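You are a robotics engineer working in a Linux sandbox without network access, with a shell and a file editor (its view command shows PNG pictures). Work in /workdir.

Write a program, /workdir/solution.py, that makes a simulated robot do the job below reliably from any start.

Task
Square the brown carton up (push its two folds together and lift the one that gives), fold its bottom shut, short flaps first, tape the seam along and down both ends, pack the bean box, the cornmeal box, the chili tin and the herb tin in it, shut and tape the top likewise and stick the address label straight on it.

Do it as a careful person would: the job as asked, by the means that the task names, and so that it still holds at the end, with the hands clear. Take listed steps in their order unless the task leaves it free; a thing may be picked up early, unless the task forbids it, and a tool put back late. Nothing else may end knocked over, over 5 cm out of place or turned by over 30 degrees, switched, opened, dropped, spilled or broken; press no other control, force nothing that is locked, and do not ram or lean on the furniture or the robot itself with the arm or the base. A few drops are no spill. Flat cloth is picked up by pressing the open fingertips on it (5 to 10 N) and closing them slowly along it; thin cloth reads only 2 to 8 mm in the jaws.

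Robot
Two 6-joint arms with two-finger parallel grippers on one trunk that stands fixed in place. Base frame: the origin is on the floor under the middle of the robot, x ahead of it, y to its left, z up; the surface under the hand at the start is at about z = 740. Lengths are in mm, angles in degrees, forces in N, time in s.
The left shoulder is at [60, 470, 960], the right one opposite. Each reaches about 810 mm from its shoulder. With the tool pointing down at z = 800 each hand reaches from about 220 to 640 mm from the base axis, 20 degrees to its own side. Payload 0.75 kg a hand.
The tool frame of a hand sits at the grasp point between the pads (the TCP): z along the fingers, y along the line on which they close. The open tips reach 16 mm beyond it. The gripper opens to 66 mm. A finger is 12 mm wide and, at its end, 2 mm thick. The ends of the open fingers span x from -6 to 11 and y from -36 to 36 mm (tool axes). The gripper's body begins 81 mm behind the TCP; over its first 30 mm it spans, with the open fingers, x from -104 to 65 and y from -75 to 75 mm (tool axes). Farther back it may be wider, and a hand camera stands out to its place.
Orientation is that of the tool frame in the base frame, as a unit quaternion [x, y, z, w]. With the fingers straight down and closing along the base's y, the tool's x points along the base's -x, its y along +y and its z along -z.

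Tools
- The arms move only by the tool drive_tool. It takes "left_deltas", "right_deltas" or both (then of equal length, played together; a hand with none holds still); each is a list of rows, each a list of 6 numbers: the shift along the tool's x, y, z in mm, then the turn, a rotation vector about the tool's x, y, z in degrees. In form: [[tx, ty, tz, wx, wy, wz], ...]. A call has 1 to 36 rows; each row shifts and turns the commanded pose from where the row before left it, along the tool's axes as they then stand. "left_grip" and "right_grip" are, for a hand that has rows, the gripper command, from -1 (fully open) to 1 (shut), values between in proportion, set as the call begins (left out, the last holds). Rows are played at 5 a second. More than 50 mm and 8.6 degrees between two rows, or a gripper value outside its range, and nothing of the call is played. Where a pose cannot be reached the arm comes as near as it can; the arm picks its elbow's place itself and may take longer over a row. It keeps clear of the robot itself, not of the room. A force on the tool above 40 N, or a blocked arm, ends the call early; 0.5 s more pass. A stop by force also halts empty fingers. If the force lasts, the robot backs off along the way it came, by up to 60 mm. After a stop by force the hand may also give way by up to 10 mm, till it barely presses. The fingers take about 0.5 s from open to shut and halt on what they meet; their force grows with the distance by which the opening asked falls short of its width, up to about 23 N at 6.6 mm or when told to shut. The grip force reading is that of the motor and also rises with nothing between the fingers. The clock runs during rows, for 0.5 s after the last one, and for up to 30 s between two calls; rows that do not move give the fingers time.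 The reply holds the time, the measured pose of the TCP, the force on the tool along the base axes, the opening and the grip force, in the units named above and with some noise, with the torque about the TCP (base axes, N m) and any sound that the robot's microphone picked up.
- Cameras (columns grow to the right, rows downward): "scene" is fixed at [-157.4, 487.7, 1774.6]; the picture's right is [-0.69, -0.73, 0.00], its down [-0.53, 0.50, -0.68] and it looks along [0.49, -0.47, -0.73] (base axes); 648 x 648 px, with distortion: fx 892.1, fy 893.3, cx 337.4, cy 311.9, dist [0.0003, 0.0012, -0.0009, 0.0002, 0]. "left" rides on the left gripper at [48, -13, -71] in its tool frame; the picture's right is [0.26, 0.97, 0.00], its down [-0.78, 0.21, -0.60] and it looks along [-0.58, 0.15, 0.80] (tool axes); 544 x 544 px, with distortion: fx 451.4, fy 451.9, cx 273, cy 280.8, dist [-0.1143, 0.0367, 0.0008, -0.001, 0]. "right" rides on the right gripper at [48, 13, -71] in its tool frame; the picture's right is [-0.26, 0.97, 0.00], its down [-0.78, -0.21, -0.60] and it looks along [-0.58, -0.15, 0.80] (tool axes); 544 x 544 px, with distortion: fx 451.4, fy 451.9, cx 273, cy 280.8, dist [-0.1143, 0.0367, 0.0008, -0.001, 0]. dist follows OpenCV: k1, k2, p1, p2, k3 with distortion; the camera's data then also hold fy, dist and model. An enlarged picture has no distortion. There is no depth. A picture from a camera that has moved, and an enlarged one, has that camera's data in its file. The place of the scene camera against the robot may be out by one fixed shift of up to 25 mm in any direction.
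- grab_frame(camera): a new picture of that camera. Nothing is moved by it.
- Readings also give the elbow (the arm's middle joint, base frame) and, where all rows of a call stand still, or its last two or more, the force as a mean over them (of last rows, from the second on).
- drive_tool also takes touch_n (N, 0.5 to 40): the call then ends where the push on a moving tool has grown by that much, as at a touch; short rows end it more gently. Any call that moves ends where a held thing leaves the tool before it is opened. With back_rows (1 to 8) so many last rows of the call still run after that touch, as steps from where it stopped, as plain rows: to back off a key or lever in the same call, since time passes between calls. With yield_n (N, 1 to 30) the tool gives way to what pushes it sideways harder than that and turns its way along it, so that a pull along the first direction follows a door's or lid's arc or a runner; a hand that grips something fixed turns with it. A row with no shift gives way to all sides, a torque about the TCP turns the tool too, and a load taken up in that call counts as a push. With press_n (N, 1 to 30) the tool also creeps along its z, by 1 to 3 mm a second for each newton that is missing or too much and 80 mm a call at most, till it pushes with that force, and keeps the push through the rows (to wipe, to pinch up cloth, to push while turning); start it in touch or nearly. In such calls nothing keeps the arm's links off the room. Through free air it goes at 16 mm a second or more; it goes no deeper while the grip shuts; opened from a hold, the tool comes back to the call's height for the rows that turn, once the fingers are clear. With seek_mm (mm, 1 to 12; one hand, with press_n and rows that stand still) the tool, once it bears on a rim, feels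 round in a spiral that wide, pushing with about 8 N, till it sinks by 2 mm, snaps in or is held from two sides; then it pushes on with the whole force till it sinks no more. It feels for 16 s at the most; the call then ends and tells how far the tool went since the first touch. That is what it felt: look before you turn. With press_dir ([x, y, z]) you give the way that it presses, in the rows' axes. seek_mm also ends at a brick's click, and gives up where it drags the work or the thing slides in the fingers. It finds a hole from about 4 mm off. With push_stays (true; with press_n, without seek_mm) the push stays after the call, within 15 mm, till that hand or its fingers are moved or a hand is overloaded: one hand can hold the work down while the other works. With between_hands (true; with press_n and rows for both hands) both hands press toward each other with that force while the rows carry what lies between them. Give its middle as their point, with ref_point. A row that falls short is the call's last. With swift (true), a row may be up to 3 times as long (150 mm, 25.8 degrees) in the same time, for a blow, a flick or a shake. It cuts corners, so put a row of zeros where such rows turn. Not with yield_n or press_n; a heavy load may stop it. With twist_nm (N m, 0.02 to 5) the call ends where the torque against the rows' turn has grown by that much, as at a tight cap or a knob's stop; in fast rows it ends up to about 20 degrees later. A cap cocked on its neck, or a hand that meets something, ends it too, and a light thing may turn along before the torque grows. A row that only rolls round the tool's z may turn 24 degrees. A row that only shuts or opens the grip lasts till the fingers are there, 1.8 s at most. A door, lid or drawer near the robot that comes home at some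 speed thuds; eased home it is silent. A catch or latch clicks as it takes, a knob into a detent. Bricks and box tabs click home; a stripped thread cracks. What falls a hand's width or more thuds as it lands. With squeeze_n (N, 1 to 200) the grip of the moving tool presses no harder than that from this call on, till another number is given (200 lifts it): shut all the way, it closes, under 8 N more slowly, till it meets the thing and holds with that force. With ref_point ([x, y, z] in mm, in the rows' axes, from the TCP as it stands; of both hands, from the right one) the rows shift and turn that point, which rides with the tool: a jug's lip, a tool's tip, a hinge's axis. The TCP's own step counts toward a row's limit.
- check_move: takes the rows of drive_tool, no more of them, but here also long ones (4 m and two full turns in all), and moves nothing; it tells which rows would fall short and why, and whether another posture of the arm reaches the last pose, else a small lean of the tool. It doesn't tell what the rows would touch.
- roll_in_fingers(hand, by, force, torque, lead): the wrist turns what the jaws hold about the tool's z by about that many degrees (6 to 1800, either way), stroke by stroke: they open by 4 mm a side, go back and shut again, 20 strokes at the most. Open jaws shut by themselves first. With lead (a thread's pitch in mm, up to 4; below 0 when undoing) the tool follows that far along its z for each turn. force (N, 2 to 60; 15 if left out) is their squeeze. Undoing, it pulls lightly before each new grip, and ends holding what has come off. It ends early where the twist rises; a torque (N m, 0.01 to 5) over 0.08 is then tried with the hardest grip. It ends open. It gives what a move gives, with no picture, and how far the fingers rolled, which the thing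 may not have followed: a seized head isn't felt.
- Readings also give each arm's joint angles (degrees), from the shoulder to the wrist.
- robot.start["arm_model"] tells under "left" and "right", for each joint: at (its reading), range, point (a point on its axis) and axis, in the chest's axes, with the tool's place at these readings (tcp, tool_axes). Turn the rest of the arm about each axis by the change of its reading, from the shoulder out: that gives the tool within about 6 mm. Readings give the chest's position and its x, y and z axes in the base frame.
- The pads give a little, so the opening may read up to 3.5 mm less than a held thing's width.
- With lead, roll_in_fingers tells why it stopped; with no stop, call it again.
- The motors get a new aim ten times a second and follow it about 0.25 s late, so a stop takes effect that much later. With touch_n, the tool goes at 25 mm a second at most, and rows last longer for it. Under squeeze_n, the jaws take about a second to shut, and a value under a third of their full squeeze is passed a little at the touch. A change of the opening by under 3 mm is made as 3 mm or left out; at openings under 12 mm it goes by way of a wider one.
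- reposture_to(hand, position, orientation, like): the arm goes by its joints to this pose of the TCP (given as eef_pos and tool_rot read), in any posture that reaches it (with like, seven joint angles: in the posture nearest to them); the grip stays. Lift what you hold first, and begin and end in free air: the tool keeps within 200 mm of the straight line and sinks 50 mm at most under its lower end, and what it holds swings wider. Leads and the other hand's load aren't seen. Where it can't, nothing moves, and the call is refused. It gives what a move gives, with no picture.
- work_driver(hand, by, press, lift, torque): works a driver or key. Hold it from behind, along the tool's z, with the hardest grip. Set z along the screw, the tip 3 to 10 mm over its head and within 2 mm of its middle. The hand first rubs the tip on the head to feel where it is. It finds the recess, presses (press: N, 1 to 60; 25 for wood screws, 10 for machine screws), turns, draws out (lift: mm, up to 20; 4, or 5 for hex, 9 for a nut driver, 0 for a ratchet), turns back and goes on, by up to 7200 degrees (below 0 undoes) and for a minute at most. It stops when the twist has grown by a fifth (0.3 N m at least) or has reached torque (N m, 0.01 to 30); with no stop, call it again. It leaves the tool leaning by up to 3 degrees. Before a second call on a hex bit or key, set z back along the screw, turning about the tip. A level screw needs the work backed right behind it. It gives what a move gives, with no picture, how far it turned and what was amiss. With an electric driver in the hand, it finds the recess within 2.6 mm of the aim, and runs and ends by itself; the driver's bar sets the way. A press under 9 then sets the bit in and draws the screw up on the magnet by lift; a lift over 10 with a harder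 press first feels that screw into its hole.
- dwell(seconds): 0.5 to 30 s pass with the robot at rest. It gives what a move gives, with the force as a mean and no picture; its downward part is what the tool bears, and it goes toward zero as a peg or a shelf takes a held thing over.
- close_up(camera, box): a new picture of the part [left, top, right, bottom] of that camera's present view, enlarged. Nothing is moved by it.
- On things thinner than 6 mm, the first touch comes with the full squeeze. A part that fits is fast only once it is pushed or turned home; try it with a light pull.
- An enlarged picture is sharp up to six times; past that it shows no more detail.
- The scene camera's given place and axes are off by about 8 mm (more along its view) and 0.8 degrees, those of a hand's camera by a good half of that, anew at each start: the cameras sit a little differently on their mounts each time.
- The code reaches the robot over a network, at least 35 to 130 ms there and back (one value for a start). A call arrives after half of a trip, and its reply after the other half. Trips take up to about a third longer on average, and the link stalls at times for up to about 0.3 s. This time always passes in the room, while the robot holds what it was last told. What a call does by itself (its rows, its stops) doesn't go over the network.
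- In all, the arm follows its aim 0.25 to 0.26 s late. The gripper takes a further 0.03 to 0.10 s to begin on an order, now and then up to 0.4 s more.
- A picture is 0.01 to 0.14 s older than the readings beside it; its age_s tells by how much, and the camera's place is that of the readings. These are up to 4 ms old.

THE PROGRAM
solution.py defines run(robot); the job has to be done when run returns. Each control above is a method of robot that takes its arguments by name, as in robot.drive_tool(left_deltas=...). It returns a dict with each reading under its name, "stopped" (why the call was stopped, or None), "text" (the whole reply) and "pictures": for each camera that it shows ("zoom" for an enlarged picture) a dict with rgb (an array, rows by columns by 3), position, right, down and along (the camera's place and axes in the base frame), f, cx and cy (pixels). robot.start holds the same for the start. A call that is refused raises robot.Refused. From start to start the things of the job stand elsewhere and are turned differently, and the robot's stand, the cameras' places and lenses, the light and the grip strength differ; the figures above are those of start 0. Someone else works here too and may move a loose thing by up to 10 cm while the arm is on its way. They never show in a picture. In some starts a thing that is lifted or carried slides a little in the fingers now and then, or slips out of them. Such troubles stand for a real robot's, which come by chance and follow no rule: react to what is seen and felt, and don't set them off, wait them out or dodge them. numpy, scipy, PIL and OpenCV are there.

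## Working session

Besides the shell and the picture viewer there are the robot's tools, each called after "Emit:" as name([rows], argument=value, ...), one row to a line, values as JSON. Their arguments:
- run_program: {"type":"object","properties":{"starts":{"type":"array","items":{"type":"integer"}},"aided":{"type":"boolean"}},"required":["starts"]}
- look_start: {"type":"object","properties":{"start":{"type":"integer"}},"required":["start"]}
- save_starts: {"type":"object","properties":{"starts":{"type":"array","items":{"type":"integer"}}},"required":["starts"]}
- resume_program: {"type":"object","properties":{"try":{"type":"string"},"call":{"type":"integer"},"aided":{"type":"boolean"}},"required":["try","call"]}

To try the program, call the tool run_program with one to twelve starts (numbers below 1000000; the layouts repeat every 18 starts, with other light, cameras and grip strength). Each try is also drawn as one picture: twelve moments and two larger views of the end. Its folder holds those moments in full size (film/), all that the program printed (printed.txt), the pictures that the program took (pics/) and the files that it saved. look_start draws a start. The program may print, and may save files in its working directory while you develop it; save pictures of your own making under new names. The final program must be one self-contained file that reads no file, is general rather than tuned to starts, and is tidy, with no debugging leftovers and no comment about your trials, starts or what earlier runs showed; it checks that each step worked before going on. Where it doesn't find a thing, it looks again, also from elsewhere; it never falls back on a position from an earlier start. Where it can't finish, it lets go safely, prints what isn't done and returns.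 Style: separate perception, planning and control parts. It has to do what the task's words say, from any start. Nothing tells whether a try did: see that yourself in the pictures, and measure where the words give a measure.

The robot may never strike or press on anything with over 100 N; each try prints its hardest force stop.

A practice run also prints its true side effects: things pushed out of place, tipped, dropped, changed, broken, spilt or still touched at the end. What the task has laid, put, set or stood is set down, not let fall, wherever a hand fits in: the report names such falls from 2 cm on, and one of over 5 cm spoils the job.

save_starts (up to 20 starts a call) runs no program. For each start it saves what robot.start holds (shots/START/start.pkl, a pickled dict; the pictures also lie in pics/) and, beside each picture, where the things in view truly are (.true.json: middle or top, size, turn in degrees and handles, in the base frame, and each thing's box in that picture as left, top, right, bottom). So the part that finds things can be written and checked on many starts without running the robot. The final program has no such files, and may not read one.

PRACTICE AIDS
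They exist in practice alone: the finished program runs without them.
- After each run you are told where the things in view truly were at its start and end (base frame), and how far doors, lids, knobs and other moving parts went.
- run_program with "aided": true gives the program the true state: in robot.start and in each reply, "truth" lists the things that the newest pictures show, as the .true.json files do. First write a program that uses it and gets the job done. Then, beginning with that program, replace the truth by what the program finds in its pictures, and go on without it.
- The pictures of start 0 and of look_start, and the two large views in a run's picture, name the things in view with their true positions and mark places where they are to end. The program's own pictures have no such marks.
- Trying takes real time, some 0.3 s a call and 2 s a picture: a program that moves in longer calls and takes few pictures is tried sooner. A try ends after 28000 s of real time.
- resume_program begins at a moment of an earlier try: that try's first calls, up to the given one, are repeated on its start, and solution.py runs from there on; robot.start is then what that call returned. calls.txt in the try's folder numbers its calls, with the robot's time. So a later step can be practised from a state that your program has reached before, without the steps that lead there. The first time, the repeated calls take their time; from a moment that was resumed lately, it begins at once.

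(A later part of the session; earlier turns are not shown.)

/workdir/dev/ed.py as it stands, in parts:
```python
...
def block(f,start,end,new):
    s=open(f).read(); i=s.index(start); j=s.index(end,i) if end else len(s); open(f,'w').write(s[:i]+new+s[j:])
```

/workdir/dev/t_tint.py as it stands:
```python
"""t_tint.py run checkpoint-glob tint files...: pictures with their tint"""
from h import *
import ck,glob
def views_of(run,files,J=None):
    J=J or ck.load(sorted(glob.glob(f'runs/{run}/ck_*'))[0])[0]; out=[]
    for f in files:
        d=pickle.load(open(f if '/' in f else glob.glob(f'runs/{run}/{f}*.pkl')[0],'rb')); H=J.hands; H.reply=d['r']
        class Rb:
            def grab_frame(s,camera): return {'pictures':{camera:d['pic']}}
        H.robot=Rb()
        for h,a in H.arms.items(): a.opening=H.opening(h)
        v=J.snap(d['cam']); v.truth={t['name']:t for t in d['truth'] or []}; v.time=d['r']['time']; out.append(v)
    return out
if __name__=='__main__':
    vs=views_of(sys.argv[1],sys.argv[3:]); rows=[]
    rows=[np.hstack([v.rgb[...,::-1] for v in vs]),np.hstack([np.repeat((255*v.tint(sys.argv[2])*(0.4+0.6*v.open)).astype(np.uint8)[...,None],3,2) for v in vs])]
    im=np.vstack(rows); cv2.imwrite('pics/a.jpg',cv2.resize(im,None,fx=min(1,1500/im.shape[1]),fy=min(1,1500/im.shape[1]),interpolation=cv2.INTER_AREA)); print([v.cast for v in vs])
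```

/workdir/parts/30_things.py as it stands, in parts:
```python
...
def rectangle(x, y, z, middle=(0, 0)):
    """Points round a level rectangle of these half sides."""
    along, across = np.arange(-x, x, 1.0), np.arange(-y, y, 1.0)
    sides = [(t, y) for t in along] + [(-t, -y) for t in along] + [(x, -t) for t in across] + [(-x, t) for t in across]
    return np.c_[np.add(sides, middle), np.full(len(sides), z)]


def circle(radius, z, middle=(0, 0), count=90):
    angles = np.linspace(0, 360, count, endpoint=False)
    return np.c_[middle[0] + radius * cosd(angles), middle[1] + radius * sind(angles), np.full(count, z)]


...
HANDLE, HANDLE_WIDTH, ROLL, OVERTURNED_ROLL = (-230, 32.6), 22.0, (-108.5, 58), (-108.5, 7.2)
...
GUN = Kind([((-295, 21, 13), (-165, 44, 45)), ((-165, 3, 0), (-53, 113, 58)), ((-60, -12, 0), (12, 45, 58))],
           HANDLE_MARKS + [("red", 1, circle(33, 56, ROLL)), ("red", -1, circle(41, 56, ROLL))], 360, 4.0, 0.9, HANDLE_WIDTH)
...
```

```bash
cd /workdir; cat parts/65_skills.py parts/57_choices.py; cat dev/stage.py dev/exp.py dev/t_over.py
```

```text
# ======================================================================================================================
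# Skills: perception, planning and control joined
# ======================================================================================================================

PARKED = vec(-10, -20, 120, 0, 60, 0)
OVERVIEWS = {"left": [(27, 8, 84, -20, 104, -48), (33, 16, 75, 14, 110, 20), (28, 42, 31, 26, 106, 81),
                      (46, 40, 36, 25, 109, 69), (42, 41, 37, 25, 86, 86)],
             "right": [(-37, 15, 73, 2, 113, -23), (-6, 16, 75, -3, 114, -22), (18, 21, 68, 8, 115, 5),
                       (56, 35, 45, -24, 110, -85)]}
# Postures that differ in every joint while the camera stays on the table.
CALIBRATION_POSTURES = {
    "left": [(-6, 32, 86, 66, 98, 57), (45, 45, 30, 27, 69, 43), (21, 38, 63, 47, 76, 130), (31, -26, 157, 131, 28, 24),
             (28, 40, 31, 4, 116, -94), (93, 36, 74, -66, 94, -107), (74, 50, 55, -91, 48, -119),
             (91, -2, 123, -70, 53, -147), (78, 62, 38, -75, 84, -18), (54, 24, 105, 165, 15, -103)],
    "right": [(27, 47, 65, 67, 76, 55), (39, 46, 30, 28, 103, 19), (75, 54, 48, -52, 101, 59), (76, 7, 148, -91, 80, 23),
              (66, 58, 43, -76, 107, -62), (74, 15, 128, -100, 54, -158), (87, 48, 47, -57, 79, -160),
              (-30, 10, 127, 66, 63, -116), (-17, 19, 125, 79, 72, -83), (17, -25, 136, 86, 20, 47)]}
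# Where each kind of thing is sought: the middle of a square and half its side.
SEARCH = {**dict.fromkeys(GOODS, (level(450, 100, TABLE), 330)), "label": (level(500, 120, TABLE), 220),
          "tape gun": (level(540, -580, TABLE), 240), "flat carton": (level(400, -160, TABLE), 250)}


class Worker:
    """Moves about the scene, looks at it and carries small things."""

    def __init__(self, robot):
        self.hands, self.scene = Hands(robot), Scene()
        self.arms = self.hands.arms
        self.casts = dict.fromkeys(HANDS, np.zeros(2))

    def space(self, hand, without=(), opening=None):
        return Space(self.arms[hand], self.scene.blocks(without), self.arms[OTHER[hand]], opening)

    def spaces(self, without=(), more=()):
        """The room of each arm while the other one is out of its way."""
        return {hand: Space(self.arms[hand], [*self.scene.blocks(without), *more], opening=GRASP_OPENING) for hand in HANDS}

    def travel(self, hand, goal, opening=None, without=()):
        """Goes round all that is in the way to a tool pose or a posture."""
        arm = self.arms[hand]
        q = arm.chain.solve(goal) if isinstance(goal, Pose) else goal
        if slack(q) < -1:
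            raise Trouble(f"a pose is out of the {hand} arm's reach")
        if arm.adrift:
            self.hands.anchor(hand)
        way, arm.trim = self.space(hand, without, opening).route(q), np.zeros(6)
        self.hands.move({hand: way}, step=40, turn=7.5, opening=None if opening is None else {hand: opening})
        if self.hands.pose(hand).gap(arm.aim)[0] > 25:
            self.hands.anchor(hand)

    def park(self, *hands):
        for hand in hands:
            if np.abs(self.arms[hand].q - PARKED).max() > 5:
                self.travel(hand, PARKED)

    def back_off(self, hand):
        """Draws a hand out of whatever it is at, the way that leaves it most room."""
        arm, pose = self.arms[hand], self.hands.pose(hand)
        space = self.space(hand, [arm.load.name] if arm.load else [])
        if space.clearances(self.hands.joints(hand))[0] < Space.MARGIN:
            ways = [[pose.ahead(-back * share).moved(Z * rise * share) for share in (0.3, 0.6, 1)]
                    for back, rise in ((70, 0), (50, 60), (0, 110))]
            postures = [[arm.chain.solve(step, np.sign(arm.q[4])) for step in way] for way in ways]
            rooms = [space.clearances(way).sum() if min(map(slack, way)) > -3 else -np.inf for way in postures]
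            self.hands.move({hand: ways[np.argmax(rooms)]}, step=12)

    def snap(self, hand):
        picture = self.hands.robot.grab_frame(camera=hand)["pictures"][hand]
        view = View(picture, hand, self.hands.joints_read(hand), self.hands.opening(hand))
        view.cast = self.casts[hand]
        view.place(self.hands.pose(hand), self.arms[hand].mount)
        other = self.arms[OTHER[hand]]
        centres, radii = other.chain.balls(self.hands.joints(other.hand), other.tool_balls())
        view.hide(centres[0], radii)
        return view

    def look(self, hand, target, azimuth, tilt, distance):
        """A view of a point from about one direction, in the handiest posture that has room."""
        arm, space, options = self.arms[hand], self.space(hand, opening=FULL_OPENING), []
        for cost, pose in gazes(hand, target, azimuth, tilt, distance):
            q = arm.chain.solve(pose)
            if slack(q) > 4:
                options.append((cost + norm((q - arm.q) * (1, 1, 1, 0.5, 0.5, 0.4)) / 4, q))
        for _, q in sorted(options, key=lambda option: option[0]):
            if space.clearances(q)[0] > Space.MARGIN:
                self.travel(hand, q, FULL_OPENING)
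                return self.snap(hand)
        raise Trouble(f"the {hand} hand has no room to look from")

    def tour(self, postures):
        """Views from each hand's postures, one hand after the other; those that come too near the carton are left out."""
        views, carton = [], self.scene.carton
        for hand in HANDS:
            self.park(OTHER[hand])
            for q in postures[hand]:
                if carton is None or Space(self.arms[hand], carton.blocks(), opening=FULL_OPENING).clearances(q)[0] > 30:
                    self.travel(hand, vec(*q), FULL_OPENING)
                    views.append(self.snap(hand))
        return views

    def survey(self):
        """Calibrates arms and cameras on the marks of the scene, and finds all the things."""
        views = self.tour({hand: OVERVIEWS[hand] + CALIBRATION_POSTURES[hand] for hand in HANDS})
        self.park("right")
        errors, marks = calibrate(views)
        tops = marks[np.abs(marks[:, 2] - TABLE - GOODS_HEIGHT - 1) < 9, 2]
        rise = Z * (np.median(tops) - TABLE - GOODS_HEIGHT if len(tops) > 10 else 0)
        for hand, arm in self.arms.items():
            arm.q, arm.chain.shoulder = arm.q - arm.offsets + errors[hand][0], arm.nominal.shoulder - rise
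            arm.offsets, arm.mount = errors[hand]
            own = [view for view in views if view.hand == hand]
            self.casts[hand] = np.median([np.median(view.chroma()[view.open > 0], 0) for view in own], 0)
            for view in own:
                view.cast = self.casts[hand]
                view.place(arm.chain.pose(view.joints + arm.offsets), arm.mount)
        for name, kind in self.scene.kinds.items():
            self.scene.spots[name] = find(views, kind, *SEARCH[name]) or self.seek(name)
        self.scene.fixed, self.scene.bare = [find_leaflet(marks - rise)], bare_places(views, self.scene.spots["flat carton"])

    def seek(self, name):
        """Looks the table over for a thing; gives its spot."""
        for postures in (OVERVIEWS, CALIBRATION_POSTURES):
            found = find_strayed(self.tour(postures), name, *SEARCH[name])
            if found is not None:
                self.scene.spots[name], self.scene.kinds[name] = found
                return self.scene.spots[name]
        raise Trouble(f"the {name} is not to be seen")

    def relocate(self, hand, name):
        """Finds a thing again that is not where it was last seen; a second view shows what the fingers hid in the first."""
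        spots, kinds, views = self.scene.spots, self.scene.kinds, []
        middle = np.mean([points.mean(0) for _, _, points in kinds[name].marks], 0)
        for azimuth in (-45, -110):
            views.append(self.look(hand, spots[name] @ middle, azimuth * SIDE[hand], 12, 400))
            found = find_strayed(views, name, spots[name], 150 + 2 * norm(middle[:2]))
            spots[name], kinds[name] = found or (spots[name], kinds[name])
        if found is None:
            self.seek(name)

    def verify(self, view, name):
        """Corrects a thing's spot from a near view; raises Trouble where it has been moved."""
        kind, last = self.scene.kinds[name], self.scene.spots[name]
        spot = find([view], kind, last, 40, 25)
        if spot is None or norm(spot.p - last.p) > 25 or abs(wrap(spot.yaw - last.yaw)) > 14:
            self.relocate(view.hand, name)
            raise Trouble(f"the {name} was not where it had been")
        self.scene.spots[name] = spot
        return spot

    def reach_round(self, hand, pose):
        """Takes the open fingers round a thing; where one lands on it, tries again a little to that side. Gives the pose."""
        hands = self.hands
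        for _ in range(4):
            hands.move({hand: pose}, step=12)
            lever = -hands.moment(hand) @ pose.x
            if abs(lever) < 0.2 or (pose.p - hands.pose(hand).p) @ pose.z < 4:
                return pose
            hands.move({hand: pose.ahead(-35)})
            pose = pose.moved(4.5 * np.sign(lever) * pose.y)
            hands.move({hand: pose.ahead(-35)})
        raise Trouble("the fingers do not get round it")

    def grasp(self, hand, load, *forces):
        """Shuts a hand on a thing with one force after the other. It counts as held even if that is cut short."""
        try:
            for force in forces:
                self.hands.grip(hand, 0, squeeze_n=force)
        finally:
            self.arms[hand].load, self.arms[hand].opening = load, self.scene.kinds[load.name].width

    def pick(self, hand, name, grasp, skew=BASE):
        """Lifts a box or tin off the table; grasp is the tool's pose in its frame once it is held."""
        body = blocks_of(self.scene.kinds[name], grasp.inv())[0]
        self.travel(hand, hover(self.scene.spots[name] @ skew @ grasp), FULL_OPENING)
        pose = self.verify(self.snap(hand), name) @ skew @ grasp
        self.hands.move({hand: pose.ahead(-40)}, opening={hand: GRASP_OPENING if skew is BASE else FULL_OPENING})
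        self.hands.settle(hand)
        pose = self.reach_round(hand, pose)
        self.grasp(hand, Load(name, grasp, body.balls(), 1.2, body.pose.p), 12)
        self.hands.move({hand: [pose.moved(Z * 15), pose.moved(Z * 70)]}, step=15)
        self.check_hold(hand)

    def check_hold(self, hand):
        """Where a hand has lost its load, finds that again and raises Trouble."""
        arm = self.arms[hand]
        name, held = arm.load.name, self.hands.pose(hand) @ arm.load.grasp.inv()
        if not -8 < self.hands.opening(hand) - self.scene.kinds[name].width < 6:
            arm.load, self.scene.spots[name] = None, level(*held.p[:2], TABLE, held.yaw)
            self.hands.grip(hand, FULL_OPENING)
            self.relocate(hand, name)
            raise Trouble(f"the {name} is not in the hand")

    def set_down(self, hand, place):
        name, pose = self.arms[hand].load.name, place @ self.arms[hand].load.grasp
        self.travel(hand, pose.moved(Z * 70), without=[name])
        self.check_hold(hand)
        self.hands.move({hand: pose.moved(Z * 12)}, step=20)
        self.hands.move({hand: pose}, step=5)
        self.arms[hand].load, self.scene.spots[name] = None, place
        self.hands.grip(hand, GRASP_OPENING)
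        self.hands.move({hand: [pose.ahead(-40), hover(pose)]})

    def shift(self, name, places):
        """Takes a box or tin to one of the places; False if no hand can."""
        plan = plan_shift(self.spaces([name]), self.scene.kinds[name], self.scene.spots[name], places)
        if plan is None:
            return False
        hand, skew, grasp, place = plan
        self.park(OTHER[hand])
        self.pick(hand, name, grasp, skew)
        self.set_down(hand, place)
        return True

    def bring(self, name, space, grasps, room):
        """Takes a box or tin out of a room to where the arm of a space can get it, if need be by way of another place."""
        def places(arm_space, choice, blocks):
            return (place for place in free_places(self.scene, name, blocks) if best_grasp(arm_space, place, choice)[0] > 9)

        if self.shift(name, places(space, grasps, room)):
            return True
        left, plumb = self.spaces([name])["left"], goods_grasps(self.scene.kinds[name], [0])
        flat = blocks_of(FLAT, self.scene.spots["flat carton"]) if "flat carton" in self.scene.spots else []
        return (best_grasp(left, self.scene.spots[name], plumb)[0] <= 6
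                and self.shift(name, places(left, plumb, [Box(block.pose, -block.half - 25, block.half + 25) for block in flat]))
                and self.shift(name, places(space, grasps, room)))
# ======================================================================================================================
# Planning: where the work is done
# ======================================================================================================================

Sites = namedtuple("Sites", "flat tube station")


def gap_between(blocks, others):
    balls = np.vstack([block.balls(10) for block in blocks])
    return min((other.distance(balls[:, :3]) - balls[:, 3]).min() for other in others)


def rate_squaring(spaces, flat, tube):
    """How well each part of the work goes if the carton is opened on one spot and bent over and picked up at another."""
    lying = Carton.lying(tube, 90)
    runs = (("left", [fold_stop(flat, 2).moved(flat.y * 12), fold_stop(flat, 45)]),
            ("left", [fold_stop(flat.blend(tube, 0.5), 66), fold_stop(tube, 88)]),
            ("right", [fold_hook(flat, 2), fold_hook(flat, 45), fold_hook(tube, 88)]),
            ("right", [top_drag(tube, 90), top_drag(tube, 135)]),
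            ("right", [(lying.pose @ flap_pinch(lying)).ahead(-back).moved(-Y * 7) for back in (0, 40)]))
    gaps = [gap_between(shape.blocks(), spaces["left"].blocks) for shape in (Carton.lying(flat, 2), Carton.lying(tube, 135))]
    return vec(*gaps, *(spaces[hand].rate(poses) for hand, poses in runs))


def upright_spot(station):
    """Where the carton stands once it is turned over: it is lower then, and the gun needs more room before it."""
    return level(408, station.p[1] - 5, TABLE, -2)


def rate_station(spaces, spot):
    """How well the standing carton can be shut, taped and turned over on a spot."""
    upright = upright_spot(spot)
    top, bottom = Carton.standing(upright, 90, (0,) * 4, True), Carton.standing(spot, 90, (0,) * 4, False)
    turn = (spot.moved(Z * 60), 14, 90), (spot.moved(Z * 110), 0, 180), (upright, 0, 270), (upright, 14, 270)
    runs = [(hand, [wall_clamp(place, hand, gap, roll) for place, gap, roll in turn]) for hand in HANDS]
    for carton in (top, bottom):
        runs += [("left", [straddle(carton, -55, 0)]), ("left", [flap_push(carton, LEFT, angle, 0) for angle in (0, 40, 85)]),
                 ("right", [flap_push(carton, RIGHT, angle, 0) for angle in (0, 40, 85)]),
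                 ("right", [gun_at(carton, *place).pose for place in ((FAR, 140, -48), (FAR, 140, 40), (TOP, -110, 15))])]
    return min(gap_between(top.body(), spaces["left"].blocks), *(spaces[hand].rate(poses) for hand, poses in runs))


def choose_sites(spaces, found):
    """The spots for the flat carton, the lying tube and the standing carton that leave the arms most room."""
    def merit(flat, tube):
        effort = 0 if flat is found else 6 + norm(flat.p - level(395, -120, TABLE).p) / 30 + abs(flat.yaw) / 5
        return np.minimum(rate_squaring(spaces, flat, tube), 12).sum() - effort - abs(tube.p[1] + 200) / 20

    flats = [level(x, y, TABLE, yaw) for x in (370, 385, 400) for y in (-175, -150, -120, -90) for yaw in (0, -8)]
    pairs = [(flat, flat.moved(flat.y * (y - flat.p[1]))) for flat in flats + [found] * int(-13 < found.yaw < 6)
             for y in (-200, -215, -230) if y < flat.p[1] + 5]
    stations = [level(x, y, TABLE, yaw) for x in (380, 390) for y in (-145, -155, -165) for yaw in (-8, -2)]
    station = max(stations, key=lambda spot: min(rate_station(spaces, spot), 15) - abs(spot.p[1] + 155) / 20)
    return Sites(*max(pairs, key=lambda pair: merit(*pair)), station)


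def clamping_spot(spaces, spot):
    """The spot near that of the standing carton on which both hands have room to clamp it low down."""
    def merit(near):
        ratings = [spaces[hand].rate([wall_clamp(near, hand, gap, 90) for gap in (0, 14)], 12) for hand in HANDS]
        return min(ratings) - norm(near.p - spot.p) / 8

    return max((spot.moved(vec(-x, -y, 0)) for x in (0, 15, 30) for y in (0, 15, 30, 45)), key=merit)


def working_room(sites, found):
    """Blocks on the table that have to be free of goods."""
    room = [Box(found.blend(sites.flat, share), (-140, -275, 0), (140, 125, 50)) for share in np.linspace(0, 1, 4)]
    room += [Box(sites.flat, (-40, 0, 0), (40, HALF_LENGTH + 130, 50)), Box(sites.tube, (-140, -150, 0), (140, HALF_LENGTH + 65, 50))]
    return room + [Box(sites.station, (-160, -125, 0), (180, 125, 50)), Box(sites.station, (-55, 0, 0), (75, HALF_WIDTH + 135, 50)),
                   Box(upright_spot(sites.station), (-125, 0, 0), (0, HALF_WIDTH + 160, 50))]


def free_places(scene, name, room):
    """Spots on the bare table where a box or tin stands clear of the room and of all else, the nearest first."""
    kind, now = scene.kinds[name], scene.spots[name]
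    rim = rectangle(*kind.blocks[0][1][:2], GOODS_HEIGHT / 2)[::10]
    spots = [level(x, y, TABLE, yaw) for x, y in scene.bare[scene.bare.sum(1) % 20 == 0]
             for yaw in (range(0, 180, 30) if kind.period else [0])]
    points = np.array([spot @ rim for spot in spots])
    free = cKDTree(scene.bare).query(points[..., :2])[0].max(1) < 7.5
    free &= points[..., 0].min(1) > 255
    for blocks, margin in ((room, 2), (scene.blocks((name, "table", "flat carton")), 32)):
        for block in blocks:
            free &= block.distance(points).min(1) > margin
    return sorted(itertools.compress(spots, free), key=lambda spot: norm(spot.p - now.p) + abs(wrap(spot.yaw - now.yaw, 180)) / 2)


def rate_pick(space, grasp):
    return space.rate([hover(grasp), grasp.ahead(-40), grasp, grasp.moved(Z * 70)], 12)


def best_grasp(space, spot, grasps):
    """The rating of the best of some grasps of a thing on a spot, and that grasp; the earlier one of equals."""
    return max(((rate_pick(space, spot @ grasp), grasp) for grasp in grasps), key=lambda pair: pair[0])


def goods_grasps(kind, slants=(0, 12, -12, 24, -24, 36, -36, 48, -48), along=0):
    return [goods_grasp(kind, turn, slant, 20, along) for slant in slants for turn in range(0, 360, kind.period or 30)]


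def ways_to_take(spaces, kind, spot):
    """Lists of ways to lift a box or tin, as hand, skew and grasp; the surer lists first.

    A box that has no room for a hand over its middle is taken off centre, or else a little skew: it then rights itself.
    """
    centred, aside, skews = goods_grasps(kind), [], []
    if kind.blocks[0][1][0] > kind.width:
        aside = goods_grasps(kind, along=24) + goods_grasps(kind, along=-24)
        skews = [BASE.turned(axis, angle, Z * GOODS_HEIGHT / 2) for axis in (X, Z) for angle in (11, -11)]
    for choice, grasps, least in (([BASE], centred, 6), ([BASE], aside, 6), ([BASE], centred + aside, 0),
                                  (skews, centred + aside, 3), ([BASE], centred + aside, -4)):
        yield [(hand, skew, grasp) for skew in choice for grasp in grasps for hand in HANDS
               if rate_pick(spaces[hand], spot @ skew @ grasp) > least]


def plan_shift(spaces, kind, spot, places):
    """A way to lift a box or tin and the first of the places that it can be taken to; None if there is none."""
    for ways in filter(None, ways_to_take(spaces, kind, spot)):
        rolls = [spaces[hand].arm.chain.solve(spot @ skew @ grasp)[5] for hand, skew, grasp in ways]
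        places, candidates = itertools.tee(places)
        for place in candidates:
            for ((hand, skew, grasp), roll), turn in itertools.product(zip(ways, rolls), range(0, 360, kind.period or 90)):
                turned = place.turned(Z, turn)
                q = spaces[hand].arm.chain.solve(turned @ grasp)
                if slack(q) > 3 and abs(q[5] - roll) < 150 and rate_pick(spaces[hand], turned @ grasp) > 9:
                    return hand, skew, grasp, turned
    return None


def gun_poses(spot):
    """Tool poses on the ways to the lying gun and away with it."""
    gun = spot.moved(Z * GUN_HEIGHT)
    return [(gun @ GUN_GRASP).ahead(-back) for back in (90, 45, 0)] + [(gun @ GUN_HELD).moved(Z * up) for up in (7, 40, 70, 110)]


def handy_gun_spot(chain, spot):
    """A spot of the lying gun, turned about its grip just so far that the wrist can follow the ways to it and away."""
    def turned(turn):
        return spot.turned(Z, turn, spot @ GUN_GRASP.p)

    def merit(turn):
        return min(3, *(slack(chain.solve(pose)) for pose in gun_poses(turned(turn)))) - abs(turn) / 5

    return turned(max((0, 3, -3, 6, -6, 9, -9, 12, -12), key=merit))


def plan_gun_swing(space, spot, overturned, home):
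    """Tool poses that raise the gun by its tail till it hangs, and others that lay it down at home, right side up.

    It turns in the fingers by its weight. The hand slants before the roller touches down, so that it tips the right way.
    """
    def raising(slant, sense):
        way = [gun_by_tail(spot, raised, slant * (1 - raised / 90), sense) for raised in range(0, 91, 15)]
        return [way[0].ahead(-70), *way, way[-1].moved(Z * 40)]

    def laying(slant, sense):
        way = [gun_by_tail(home, raised, slant, sense).moved(Z * 3) for raised in range(75, -1, -15)]
        return [gun_by_tail(home, 90, 0, sense).moved(Z * 40), way[0].moved(Z * 25), *way, way[-1].ahead(-70)]

    def best(make, slants, sense):
        return max(((space.rate(make(slant, sense), 8), make(slant, sense)) for slant in slants), key=lambda pair: pair[0])

    options = [(best(raising, (10, 0, 20, -10, 30, -20, -30), sense), best(laying, (20, 14, 8), -sense if overturned else sense))
               for sense in (1, -1)]
    up, down = max(options, key=lambda option: min(rating for rating, _ in option))
    if min(up[0], down[0]) < -8:
        raise Trouble("the tape gun is out of reach")
    return up[1], down[1]
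"""runs stages of the Job with checkpoints; resumes by matching robot.start"""
from h import *
import glob,re
_fit=sol.fit_outline
def _logged(*a,**k):
    r=_fit(*a,**k); log('   fit',r[0],'+-',r[1],round(r[2],2)); return r
sol.fit_outline=_logged
def checkpoint(P,J,name):
    H=J.hands; r,rep=H.robot,H.reply; H.robot=None; H.reply={a:b for a,b in rep.items() if a not in('pictures','text')}
    with open(f'ck_{P.calls:04d}_{name}.pkl','wb') as f: pickle.dump((H.reply['time'],H.reply['left_joint angles']+H.reply['right_joint angles']),f); pickle.dump((P.calls,name,J.__dict__,P.truth),f)
    H.robot,H.reply=r,rep; log(f'== CK {P.calls} before {name} t={rep["time"]}')
def begin(robot):
    s=os.getcwd().split('_start')[-1]; st=robot.start
    P=Proxy(robot); J=Job(P); name=None
    if st['time']>0:
        best=None
        for f in sorted(glob.glob(f'/workdir/runs/*_start{s}/ck_*.pkl')):
            with open(f,'rb') as fh: t,q=pickle.load(fh)
            e=abs(t-st['time'])+np.abs(vec(*q)-(st['left_joint angles']+st['right_joint angles'])).sum()
            if best is None or e<=best[0]: best=e,f
        with open(best[1],'rb') as fh: pickle.load(fh); P.calls,name,d,P.truth=pickle.load(fh)
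        J.__dict__.update(d); fix_kinds(J); J.hands.robot=P; J.hands.reply=st; log('resumed',best)
    P.hands=J.hands; P.scene=None
    f=f'/workdir/runs/scene_{s}.pkl'
    if 'scene' in (st.get('pictures') or {}) and st['time']==0: pickle.dump({a:b for a,b in st['pictures']['scene'].items()},open(f,'wb'))
    if os.path.exists(f): P.scene=dv.View(pickle.load(open(f,'rb')))
    return P,J,name
def report(P,J):
    K=J.scene.carton; f=J.scene.spots.get('flat carton')
    P.peek((K.pose.p-Z*40) if K else f.p-Y*60 if f else vec(400,-100,740),330); P.carton()
    if K: log('   est',K.pose.p,'yaw',round(K.pose.yaw,1),'corner',round(K.corner,1),K.upper)
    elif f: log('   est',f.p,round(f.yaw-90,1))
def stages(robot,names,until=None,loud=(),tape=None,init=None):
    P,J,first=begin(robot)
    if tape is not None:
        import tp; tp.watch(P,J,tape)
    if init: init(P,J)
    names=names[names.index(first) if first else 0:]
    for n in names:
        if n!=first and n!='survey': P.quiet=True; J.hands.call('dwell',seconds=0.5); checkpoint(P,J,n)
        if n==until: break
        P.quiet=n not in loud
        try: getattr(J,n)() if isinstance(n,str) else n(P,J)
        except Trouble as e: log('TROUBLE',n,e,[f'{f.name}:{f.lineno}' for f in traceback.extract_tb(e.__traceback__)[1:]]); report(P,J); break
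        report(P,J)
    else: P.quiet=True; J.hands.call('dwell',seconds=0.5); checkpoint(P,J,'end')
    return P,J

def whole(robot,until=None,loud=(),tape=False,init=None,start=None):
    """all STEPS, checkpoints named by number"""
    P,J,first=begin(robot); t0=time.time()
    if tape is not None:
        import tp; tp.watch(P,J,tape)
    if init: init(P,J)
    k0=int(first[:2]) if first else 0
    if start is not None: k0=start
    for k,(what,n) in list(enumerate(STEPS))[k0:]:
        if k!=k0: P.quiet=True; J.hands.call('dwell',seconds=0.5); checkpoint(P,J,f'{k:02d}{n}')
        if k==until: break
        P.quiet=n not in loud; P.step=k
        try: J.attempt(getattr(J,n)) if hasattr(J,'attempt') else getattr(J,n)()
        except Trouble as e:
            log('TROUBLE',n,e,[f'{f.name}:{f.lineno}' for f in traceback.extract_tb(e.__traceback__)[1:]]); report(P,J)
            if hasattr(J,'give_up'): J.give_up()
            break
        report(P,J)
    else: log('ALL DONE',J.hands.reply['time'])
    log('real time',round(time.time()-t0),'cpu',round(time.process_time()))
    return P,J
from stage import *
def run(robot): whole(robot,tape=False)
from t_tint import *
import time
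run='109_start64'; J=ck.load(sorted(glob.glob(f'runs/{run}/ck_*'))[-1])[0]
ims=[]
for fs in (['v070'],['v079'],['v090'],['v090','v091'],['v110'],['v119'],['v129'],['v134','v135']):
    vs=views_of(run,fs,J); t=vs[-1].truth['red tape gun']; c=vec(*t['centre'])
    about=level(540,-580,TABLE,5); t0=time.time()
    r=[match(vs,k,about,300) for k in LIES['tape gun']]
    over=t['tilt']>90
    print(fs,t['centre'],t['yaw'],t['tilt'],t['handles'],[( (s@vec(-141.5,14.7 if i else 50.5,0)).round()[:2],round(s.yaw,1),round(sc,2)) for i,(s,sc) in enumerate(r)],round(time.time()-t0,1))
    s=r[over][0]; k=LIES['tape gun'][over]
    g=np.stack(np.meshgrid(np.arange(-310,30,1.),np.arange(130,-70,-1.)),-1); pts=s@np.concatenate([g,np.full(g.shape[:2]+(1,),52.)],-1).reshape(-1,3)
    v=vs[-1]; px=v.project(pts).reshape(g.shape).astype(np.float32); im=cv2.remap(v.rgb[...,::-1].copy(),px[...,0],px[...,1],cv2.INTER_LINEAR)
    for _,w,p in k.marks:
        for x,y,_ in p[::2]: im[int(130-y),int(x+310)]=(0,255,0) if w>0 else (255,0,0)
    ims.append(im)
cv2.imwrite('pics/a.jpg',np.vstack([np.hstack(ims[:4]),np.hstack(ims[4:])]))
```

```bash
cd /workdir; cat > /tmp/e1.py <<'E'
import sys; sys.path.insert(0,'/workdir/dev'); from ed import *
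block('parts/30_things.py','OVERTURNED_GUN = GUN._replace(','# The flat carton, in the frame','''OVERTURNED_GUN = GUN._replace(
    blocks=[GUN.blocks[0], ((-170, -48, 0), (-53, 72, 58)), ((-60, 10, 0), (12, 77, 58))],
    marks=[("red", 1, rectangle(53, 8, 45, (-238, HANDLE[1]))), ("red", -0.7, rectangle(60, 14, 45, (-238, HANDLE[1]))),
           ("red", 0.4, circle(31, 56, OVERTURNED_ROLL)[57:79]), ("red", -0.6, circle(33, 56, ROLL)[:45]),
           ("red", -0.4, rectangle(8, 6, 56, (-168, HANDLE[1])))], least=0.7)

''')
E
./py /tmp/e1.py; cat dev/ed.py; grep -n -A8 "^OVERTURNED_GUN" parts/30_things.py; ./build; ./py dev/t_over.py
```

```text
import re
def sub(f,a,b,n=1):
    s=open(f).read(); assert a in s,(f,a); open(f,'w').write(s.replace(a,b,n))
def block(f,start,end,new):
    s=open(f).read(); i=s.index(start); j=s.index(end,i) if end else len(s); open(f,'w').write(s[:i]+new+s[j:])
140:OVERTURNED_GUN = GUN._replace(
141-    blocks=[GUN.blocks[0], ((-170, -48, 0), (-53, 72, 58)), ((-60, 10, 0), (12, 77, 58))],
142-    marks=[("red", 1, rectangle(53, 8, 45, (-238, HANDLE[1]))), ("red", -0.7, rectangle(60, 14, 45, (-238, HANDLE[1]))),
143-           ("red", 0.4, circle(31, 56, OVERTURNED_ROLL)[57:79]), ("red", -0.6, circle(33, 56, ROLL)[:45]),
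144-           ("red", -0.4, rectangle(8, 6, 56, (-168, HANDLE[1])))], least=0.7)
145-
146-# The flat carton, in the frame of Carton.lying.
147-FLAT = Kind([((-126, -262, 0), (126, 112, 12))],
148-            [("brown", 1, rectangle(120, 180, 8, (0, -75))), ("brown", -1, rectangle(133, 192, 8, (0, -75)))], 180, 6.0, 0.4, 0)
['v070'] [415.0, -570.0, 769.0] 24.0 0 [[337.0, -623.0, 769.0]] [(array([ 408., -569.]), np.float64(23.8), 1.21), (array([ 383., -539.]), np.float64(54.6), 0.55)] 10.1
['v079'] [411.0, -544.0, 769.0] 5.0 0 [[320.0, -570.0, 769.0]] [(array([ 406., -547.]), np.float64(5.3), 1.46), (array([ 389., -507.]), np.float64(37.4), 0.54)] 10.0
['v090'] [379.0, -627.0, 767.0] 28.0 176 [[289.0, -654.0, 761.0]] [(array([ 379., -629.]), np.float64(-1.8), 0.46), (array([ 376., -628.]), np.float64(27.6), 0.81)] 10.0
['v090', 'v091'] [379.0, -627.0, 767.0] 28.0 176 [[289.0, -654.0, 761.0]] [(array([ 379., -630.]), np.float64(0.9), 0.5), (array([ 376., -630.]), np.float64(27.7), 0.87)] 9.8
['v110'] [379.0, -627.0, 767.0] 28.0 176 [[289.0, -654.0, 761.0]] [(array([ 356., -599.]), np.float64(27.4), 0.84), (array([ 373., -627.]), np.float64(28.5), 1.14)] 9.5
['v119'] [417.0, -577.0, 769.0] 6.0 180 [[322.0, -569.0, 769.0]] [(array([ 408., -547.]), np.float64(4.7), 0.86), (array([ 415., -581.]), np.float64(5.2), 1.05)] 9.7
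['v129'] [403.0, -578.0, 767.0] 2.0 176 [[309.0, -564.0, 761.0]] [(array([ 396., -545.]), np.float64(2.5), 0.84), (array([ 398., -581.]), np.float64(2.5), 1.11)] 8.7
['v134', 'v135'] [494.0, -396.0, 767.0] -37.0 176 [[430.0, -326.0, 761.0]] [(array([ 489., -406.]), np.float64(-54.6), 0.67), (array([ 491., -399.]), np.float64(-35.6), 1.05)] 8.8
```

```bash
cd /workdir; cat parts/55_moves.py | sed -n 95,201p; cat parts/60_control.py; cat dev/h.py
```

```text
    hinge = carton.hinge(side)
    flap = hinge @ Pose(R=rot(Y, -sense * angle))
    toward = rot(Z, np.interp(angle, (50, 90), (-15, 0)) * (side == NEAR)) @ (sense * hinge.x)
    if angle <= 62:
        return finger_back(flap @ vec(2 * sense, 0, FLAP) - Z * depth, toward, slant, 25, roll)
    return finger_back(flap @ vec(sense, 0, FLAP - 25) - Z * depth, toward,
                       np.interp(angle, (62, 90, 120), (slant, 30, 5)), 0, roll)


def flap_push(carton, side, angle, depth):
    """The hand that pushes a long flap shut from outside."""
    along, roll = (-40, 1) if side == LEFT else (25, -1)
    edge = carton.hinge(side) @ Pose(R=rot(Y, -angle)) @ vec(2, 0, FLAP) + carton.pose.x * along
    return finger_back(edge - Z * depth, -carton.hinge(side).x, np.interp(angle, (0, 30, 60, 85), (86, 78, 72, 66)),
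                       np.interp(angle, (0, 50, 85), (25, 22, 12)), roll)


def flap_keep(carton, angle, force):
    """The shut left hand with its tip on the left flap's face, where the other flap cannot trap it."""
    point = carton.hinge(LEFT) @ Pose(R=rot(Y, -angle)) @ vec(2, 0, FLAP - 24) - carton.pose.x * 40
    return pressing(finger_back(point, -carton.hinge(LEFT).x, 56, 0, 1), -force * Z)


def seam_hold(carton, height):
    """The shut right hand with its tip across the seam, so that it keeps both long flaps down."""
    return finger_back(carton.pose @ vec(25, 14, CARD / 2 + height), carton.pose.y, 54, 0, -1)


def short_flap_hold(carton, height):
    """The open right hand with one fingertip on each short flap."""
    R = carton.pose.R @ rot(Z, 10) @ axes(lean(X, 22), x=Y)
    return tip_at(carton.pose @ vec(46, -27, height), R, (0, np.sign(R[2, 1]) * (FULL_OPENING / 2 + 1), 0))


def straddle(carton, along, height):
    """The open left hand with one fingertip on each long flap."""
    toward = carton.pose.R @ rot(Z, -30 if along < 0 else -60) @ X
    return tip_at(carton.pose @ vec(along, 0, CARD / 2 + height), axes(lean(toward, 45), x=-toward), (5.5, 0, 0))


# The tool in the gun's frame: as it takes the handle, and amid the few degrees that the held gun can swing through.
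GUN_GRASP = Pose((-184, 32.6, -9), axes(lean(X, 30), x=-X))
GUN_HELD = Pose((-185, 33.5, -12), axes(lean(X, 32.5), x=-X))
GUN_WEIGHT, GUN_CENTRE, ROLLER = 4.4, vec(-120, 45, 0), 12.0
# For each face that is taped: how steeply the handle stands, how far the gun has swung sideways by then, and how far it
# is leant to the side from which the pressed roller rights itself.
GUN_STANCES = {FAR: (92, 7.5, 0.5), TOP: (76, -4, 2), NEAR: (20, -11, 4)}


def gun_at(carton, face, along, height, force=(0, 0)):
    """The hand that holds the roller on the seam's line, for a face of the carton.

    force is the roller's push along the seam and upward. The gun rocks in the fingers under it, so the hand turns on by as
    much. It also stays above the platform.
    """
    pitch, swung, leant = GUN_STANCES[face]
    if face == NEAR:
        pitch += max(0, 815 - carton.pose.p[2] - height) / 5
    R = rot(Z, (carton.corner - 90) * (face != TOP)) @ axes(-Y, x=X * cosd(pitch) - Z * sind(pitch)) @ rot(Y, leant)
    gun = carton.pose @ Pose((along, -swung, height), R)
    hand, push = gun @ GUN_HELD, carton.pose.R @ vec(force[0], 0, force[1])
    torque = (np.cross(gun.p - hand.p, push) + np.cross(gun @ GUN_CENTRE - hand.p, GUN_WEIGHT * Z)) @ hand.z / 1000
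    return Push(hand.turned(hand.z, np.sign(torque) * np.interp(abs(torque), (0, 0.55, 1.3), (0, 3.5, 17))), push, gun.p)


def gun_droop(opening):
    """How much lower than planned the roller lies on the near wall: a handle that rocks farther pries the fingers open."""
    return 5 * np.clip(opening - HANDLE_WIDTH - 0.9, 0, 2)


def gun_by_tail(spot, raised, slant, sense):
    """The hand on the end of the gun's handle, which it has raised by an angle about the roller's edge."""
    tail = spot @ Pose(X * ROLLER, rot(Y, raised)) @ vec(-272 - ROLLER, HANDLE[1], GUN_HEIGHT)
    return Pose(tail, spot.R @ axes(lean(X, slant), x=sense * X))


def wall_clamp(spot, hand, gap, roll):
    """The shut hand with its tip low on a long wall of the carton that stands on a spot; roll turns it about itself."""
    out = SIDE[hand] * Y
    R = spot.R @ axes(-out * cosd(12) - Z * sind(12), x=X * sind(roll) - Z * cosd(roll))
    return tip_at(spot @ (out * (HALF_WIDTH + CARD + gap) + Z * (FLAP + 13)), R)


# For each of the goods: how far along the carton it goes, and on which side.
PACKING = {"bean box": (-47, 1), "cornmeal box": (-47, -1), "chili tin": (50, 1), "herb tin": (50, -1)}


def packing_grasps(kind):
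    """The shallow grasps with which the gripper fits into the carton."""
    return [goods_grasp(kind, turn, slant, 15) for slant in (10, -25) for turn in range(0, 360, kind.period or 30)]


def packing_pose(carton, name, width, grasp):
    """The hand as it sets a box or tin into the carton: on its inner edge, the wrist leaning toward the carton's middle."""
    along, side = PACKING[name]
    edge = Pose((along, side * 13, 2 - WALL), rot(X, side * 16))
    return carton.pose @ edge @ level(0, side * width / 2, 0, -heading(along * grasp.z)) @ grasp


def label_pinch(frame, along, height):
    """The left hand on the label's free end, closing across its faces; frame lies amid the label."""
    return tip_at(frame @ vec(along, 0, height), frame.R @ rot(Y, 36) @ rot(Z, -15) @ axes(X, y=Z))


def dab(frame, along, height):
    """The shut right hand with its tip on the label, amid which frame lies."""
    return tip_at(frame @ vec(along, 0, height), frame.R @ axes(lean(vec(-0.3, 1, 0), 25), x=-Y))
# ======================================================================================================================
# Control
# ======================================================================================================================

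Push = namedtuple("Push", "pose force point")
Load = namedtuple("Load", "name grasp balls weight centre")


class Stopped(Trouble):
    """The robot ended a move early."""


class Arm:
    """One arm: its calibration, where it is meant to be, and the command that gets its soft joints there."""

    GIVE = vec(0.77, 0.29, 0.29, 0.85, 0.45, 1.0)
    SAG = vec(0, 0.135, 0.16, 0.85, 0.55, 1.0)
    FRICTION = vec(0.2, 0.43, 0.44, 0.22, 0.1, 0.3)

    def __init__(self, hand):
        self.hand = hand
        self.nominal, self.chain = Chain(hand), Chain(hand)
        self.offsets, self.mount = np.zeros(6), Pose()
        self.q = self.command = self.load = None
        self.opening = FULL_OPENING
        self.strain, self.lead, self.trim = np.zeros((3, 6))
        self.adrift = True

    @property
    def aim(self):
        return self.chain.pose(self.q)

    def tool_balls(self, opening=None):
        balls = gripper_balls(self.hand, self.opening if opening is None else opening)
        return balls if self.load is None else np.r_[balls, self.load.balls]

    def waypoint(self, goal, before):
        """Joint angles and the strain beyond them for a Pose, a Push or a posture."""
        if isinstance(goal, np.ndarray):
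            return np.r_[goal, np.zeros(6)]
        q = self.chain.solve(goal.pose if isinstance(goal, Push) else goal, np.sign(before[4]))
        if slack(q) < -3:
            raise Trouble(f"a pose is out of the {self.hand} arm's reach")
        strain = self.GIVE * self.chain.torques(q, goal.force, goal.point) if isinstance(goal, Push) else np.zeros(6)
        return np.r_[q, strain]

    def between(self, first, last, straight, count):
        """Waypoints after the first up to the last, along a straight line of the tool or of the joints."""
        shares = np.arange(1, count + 1) / count
        points = first + shares[:, None] * (last - first)
        if straight:
            start, end = self.chain.pose(first[:6]), self.chain.pose(last[:6])
            points[:, :6] = [self.waypoint(start.blend(end, share), first)[:6] for share in shares]
        return points

    def setting(self, q):
        """The joint command that holds a true posture against the weight of the arm and of its load."""
        sag = self.SAG * self.chain.own_weight(q)
        if self.load is not None:
            sag += self.GIVE * self.chain.torques(q, -self.load.weight * Z, self.chain.pose(q) @ self.load.centre)
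        return q - self.offsets - sag + self.trim

    def order(self, point):
        """Takes a waypoint on as the aim; gives the pose to command, with a lead against the joints' friction."""
        self.lead = np.clip(self.lead + 4 * (point[:6] - self.q), np.minimum(self.lead, -self.FRICTION), np.maximum(self.lead, self.FRICTION))
        self.q, self.strain = point[:6], point[6:]
        return self.nominal.pose(self.setting(self.q) + self.strain + self.lead)

    def row_to(self, command):
        step = self.command.inv() @ command
        self.command = command
        return np.r_[step.p, rotvec(step.R)].tolist()


class Hands:
    """Moves both arms in calibrated coordinates and keeps the newest readings."""

    ROWS, ROW_SHIFT, ROW_TURN = 36, 48.0, 8.3

    def __init__(self, robot):
        self.robot, self.reply = robot, robot.start
        self.arms = {hand: Arm(hand) for hand in HANDS}
        self.sounds = ""
        for hand in HANDS:
            self.adopt(hand)

    def joints_read(self, hand):
        return np.delete(vec(*self.reply[hand + "_joint angles"]), 2)

    def joints(self, hand):
        return self.joints_read(hand) + self.arms[hand].offsets

    def pose(self, hand):
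        return self.arms[hand].chain.pose(self.joints(hand))

    def force(self, hand):
        return vec(*self.reply[hand + "_ft_force"])

    def moment(self, hand):
        return vec(*self.reply[hand + "_moment"])

    def opening(self, hand):
        return self.reply[hand + "_opening"]

    def heard(self, sound):
        return sound in str(self.reply.get("heard"))

    def call(self, tool, **arguments):
        try:
            self.reply = getattr(self.robot, tool)(**arguments)
        except self.robot.Refused as refusal:
            raise Trouble(f"{tool} was refused: {refusal}") from refusal
        self.sounds += str(self.reply.get("heard") or "") + " "
        return self.reply

    def adopt(self, hand):
        """Goes on from where the arm is read to be, when its command is not known."""
        arm = self.arms[hand]
        arm.q, arm.command, arm.adrift = self.joints(hand), arm.nominal.pose(self.joints_read(hand)), True
        arm.strain, arm.lead, arm.trim = np.zeros((3, 6))

    def anchor(self, hand, q=None):
        """Goes by the joints to a posture in free air, which also makes the command known again."""
        arm = self.arms[hand]
        q = arm.q if q is None else q
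        setting = arm.setting(q)
        command = arm.nominal.pose(setting)
        self.call("reposture_to", hand=hand, position=command.p.tolist(), like=np.insert(setting, 2, 0).tolist(),
                  orientation=Rotation.from_matrix(command.R).as_quat().tolist())
        arm.q, arm.command, arm.adrift = q, command, False
        arm.strain, arm.lead = np.zeros((2, 6))

    def move(self, goals, step=30.0, turn=6.0, hold=0, opening=None, **options):
        """Takes each named hand through its goals, both in step: straight to a Pose or Push, by joints to a posture.

        A row goes no farther than step and turn; hold adds still rows; opening gives hands a new opening at the start.
        """
        goals = {hand: way if isinstance(way, list) else [way] for hand, way in goals.items()}
        tracks = {hand: [np.r_[self.arms[hand].q, self.arms[hand].strain]] for hand in goals}
        for leg in range(max(map(len, goals.values()))):
            legs, count = {}, 1
            for hand, way in goals.items():
                arm, goal, first = self.arms[hand], way[min(leg, len(way) - 1)], tracks[hand][-1]
                legs[hand] = first, arm.waypoint(goal, first), not isinstance(goal, np.ndarray)
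                probe = np.r_[[first], arm.between(*legs[hand], 4)]
                poses = [arm.chain.pose(point[:6] + point[6:]) for point in probe]
                shift, angle = 4 * np.max([a.gap(b) for a, b in zip(poses, poses[1:])], 0)
                swing = 4 * np.abs(np.diff(probe[:, :6], axis=0)).max()
                count = max(count, int(np.ceil(max(shift / step, angle / turn, swing / 12) - 0.01)))
            for hand in goals:
                tracks[hand] += list(self.arms[hand].between(*legs[hand], count))
        for hand, track in tracks.items():
            if np.abs(np.diff(np.array(track)[:, :6], axis=0)).max() > 60:
                raise Trouble(f"the {hand} wrist would have to turn over on the way")
        self.play({hand: track[1:] + track[-1:] * hold for hand, track in tracks.items()}, opening or {}, options)

    def play(self, tracks, opening, options):
        rows = {hand: [] for hand in tracks}
        for points in zip(*tracks.values()):
            orders = {hand: self.arms[hand].order(point) for hand, point in zip(tracks, points)}
            sizes = [vec(*self.arms[hand].command.gap(order)) / (self.ROW_SHIFT, self.ROW_TURN)
                     for hand, order in orders.items()]
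            for parts in range(int(np.max(sizes)) + 1, 0, -1):
                for hand, order in orders.items():
                    rows[hand].append(self.arms[hand].row_to(self.arms[hand].command.blend(order, 1 / parts)))
        for hand, width in opening.items():
            self.arms[hand].opening = width
            options[hand + "_grip"] = 1 - 2 * width / FULL_OPENING
        for start in range(0, len(next(iter(rows.values()))), self.ROWS):
            reply = self.call("drive_tool", **{hand + "_deltas": rows[hand][start:start + self.ROWS] for hand in rows},
                              **options)
            why = reply["stopped"] or next((key for key in reply if "out of reach" in key), None)
            if why:
                for hand in HANDS if reply["stopped"] else tracks:
                    self.adopt(hand)
                raise Stopped(why)
        if "press_n" in options:
            for hand in tracks:
                self.adopt(hand)

    def grip(self, hand, width, **options):
        """Opens or shuts a hand where it is; gives the opening reached."""
        arm = self.arms[hand]
        self.play({hand: [np.r_[arm.q, arm.strain]] * 4}, {hand: width}, options)
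        return self.opening(hand)

    def withdraw(self, hand, shift):
        """Shifts a hand from where it is read to be."""
        self.move({hand: self.pose(hand).moved(shift)})

    def settle(self, *hands):
        """Takes out what the joints fall short by in free air; half of it counts as friction and half as a lasting error."""
        for _ in range(4):
            if all(self.pose(hand).gap(self.arms[hand].aim)[0] < 1.3 for hand in hands):
                return
            for hand in hands:
                arm = self.arms[hand]
                lack = arm.q - self.joints(hand)
                lack[np.abs(lack) < 0.08] = 0
                lead = np.sign(lack) * np.maximum(arm.lead * np.sign(lack), 0.6 * arm.FRICTION)
                arm.lead = np.clip(np.where(lack, lead, arm.lead) + 0.4 * lack, -1, 1)
                arm.trim = np.clip(arm.trim + 0.4 * lack, -0.6, 0.6)
            self.move({hand: self.arms[hand].q for hand in hands}, hold=1)
"""dev harness: logging proxy, checkpoints, scene peeks"""
import pickle, os, sys, time, traceback
from sol import *
import sol, dv
np.set_printoptions(precision=1,suppress=True,linewidth=220)
log=dv.log
CAL11={'left':([-.44,-.64,.27,1.09,-.04,-.37],[3.6,.3,-9.4,-.29,.27,.17]),'right':([.62,-.01,-.62,-1.81,.6,-1.71],[-.4,.06,-1.04,-.41,-.11,-.24])}
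class Proxy:
    dry=False; owed=''
    def __init__(s,robot,calls=0):
        s.r=robot; s.calls=calls; s.start=robot.start; s.Refused=robot.Refused; s.truth={}; s.hands=None; s.quiet=False; s.n=0; s.scene=None; s.tag=''; s.fresh={}; s.note(robot.start)
        with open('replies.pkl','ab') as fh: pickle.dump((calls,{a:b for a,b in robot.start.items() if a not in('pictures','text')}),fh)
    def note(s,r):
        if r.get('pictures'): s.fresh={t['name']:t for t in r.get('truth') or []}; s.truth.update(s.fresh)
    def __getattr__(s,name):
        if name.startswith('__'): raise AttributeError(name)
        def f(**k):
            r=getattr(s.r,name)(**k); s.calls+=1; s.note(r); H=s.hands
            if name=='close_up': s.owed+=str(r.get('heard') or '')
            elif s.owed: r['heard']=s.owed+' '+str(r.get('heard') or ''); s.owed=''
            with open('replies.pkl','ab') as fh: pickle.dump((s.calls,{a:b for a,b in r.items() if a not in('pictures','text')}),fh)
            if name in('drive_tool',) and H and not s.quiet:
                H.reply=r
                for h in HANDS:
                    if h+'_deltas' in k:
                        m=H.pose(h); a=H.arms[h].aim
                        log(f"#{s.calls} {h[0]}",m.p.round().astype(int),'e',m.p-a.p,'F',H.force(h).round().astype(int),'op',r[h+'_opening'],'q',H.joints(h).astype(int),r.get('heard') or '')
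            if r.get('stopped'): log('  STOP',s.calls,r['stopped'][:160])
            for x in r:
                if 'out of reach' in x: log('  OOR',s.calls,str(r[x])[:160])
            for c,p in (r.get('pictures') or {}).items():
                s.n+=1; nm=f'v{s.n:03d}_{s.tag or k.get("camera")}'; s.tag=''
                cv2.imwrite(nm+'.jpg',p['rgb'][:,:,::-1],[1,92])
                if k.get('camera')!='scene' and H:
                    pickle.dump(dict(pic=p,truth=r.get('truth'),r={a:b for a,b in H.reply.items() if a not in('pictures','truth','text')},cam=k.get('camera'),cal={h:(a.offsets,a.mount,a.chain.shoulder) for h,a in H.arms.items()}),open(nm+'.pkl','wb'))
            return r
        return f
    def peek(s,c,rad=250,tag='s'):
        v=s.scene; u=v.project(c); w=min(324,rad*v.K[0,0]/np.linalg.norm(c-v.pose.p)); u=np.clip(u,w,648-w); s.tag=tag
        s.close_up(camera='scene',box=[int(b) for b in(u[0]-w,u[1]-w,u[0]+w,u[1]+w)])
    def carton(s):
        t=s.truth.get('brown carton',{})
        log('   carton',t.get('centre'),t.get('yaw'),t.get('tilt'),'in',s.truth.get('brown carton inside',{}).get('top'),' '.join(f"{''.join(w[0] for w in k[13:].replace('back','k').split()[:2])}={v['now']:.0f}" for k,v in sorted(s.truth.items()) if 'now' in v))
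    def show(s,*names):
        for k,t in s.fresh.items():
            if any(n in k for n in names): log('   ',k,t.get('centre'),t.get('yaw'),t.get('tilt'),t.get('foot_top_z'))
def rig(robot,resume=None):
    """bench for start 11 with its known calibration"""
    P=Proxy(robot,resume[1] if resume else 0); P.scene=dv.View(pickle.load(open('/workdir/shots/11/start.pkl','rb'))['pictures']['scene'])
    H=Hands(P); P.hands=H
    for h,a in H.arms.items():
        a.offsets=vec(*CAL11[h][0]); a.mount=nudge(vec(*CAL11[h][1])); a.chain.shoulder=a.chain.shoulder-Z*3; H.adopt(h); a.opening=H.opening(h)
    return P,H
O=Pose()
ROOM=[Box(O,(200,-900,600),(900,900,740)),Box(O,(-400,-700,0),(190,700,830)),Box(Pose((590,-220,740),rot(Y,25)),(0,-240,0),(100,240,330))]
def travel(H,h,T,blocks,**k):
    a=H.arms[h]; q=a.chain.solve(T) if isinstance(T,Pose) else T
    if slack(q)<0: raise Trouble(f'unreachable {h} {T.p} {q}')
    if a.adrift: H.anchor(h)
    H.move({h:Space(a,ROOM+blocks,H.arms[OTHER[h]]).route(q)},step=38,turn=7,**k)
def fix_kinds(J):
    old=getattr(J.scene,'kinds',None)
    J.scene.kinds={n:next((l for l in LIES[n] if old is None or (l.blocks==old[n].blocks and len(l.marks)==len(old[n].marks))),LIES[n][0]) for n in LIES}
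```

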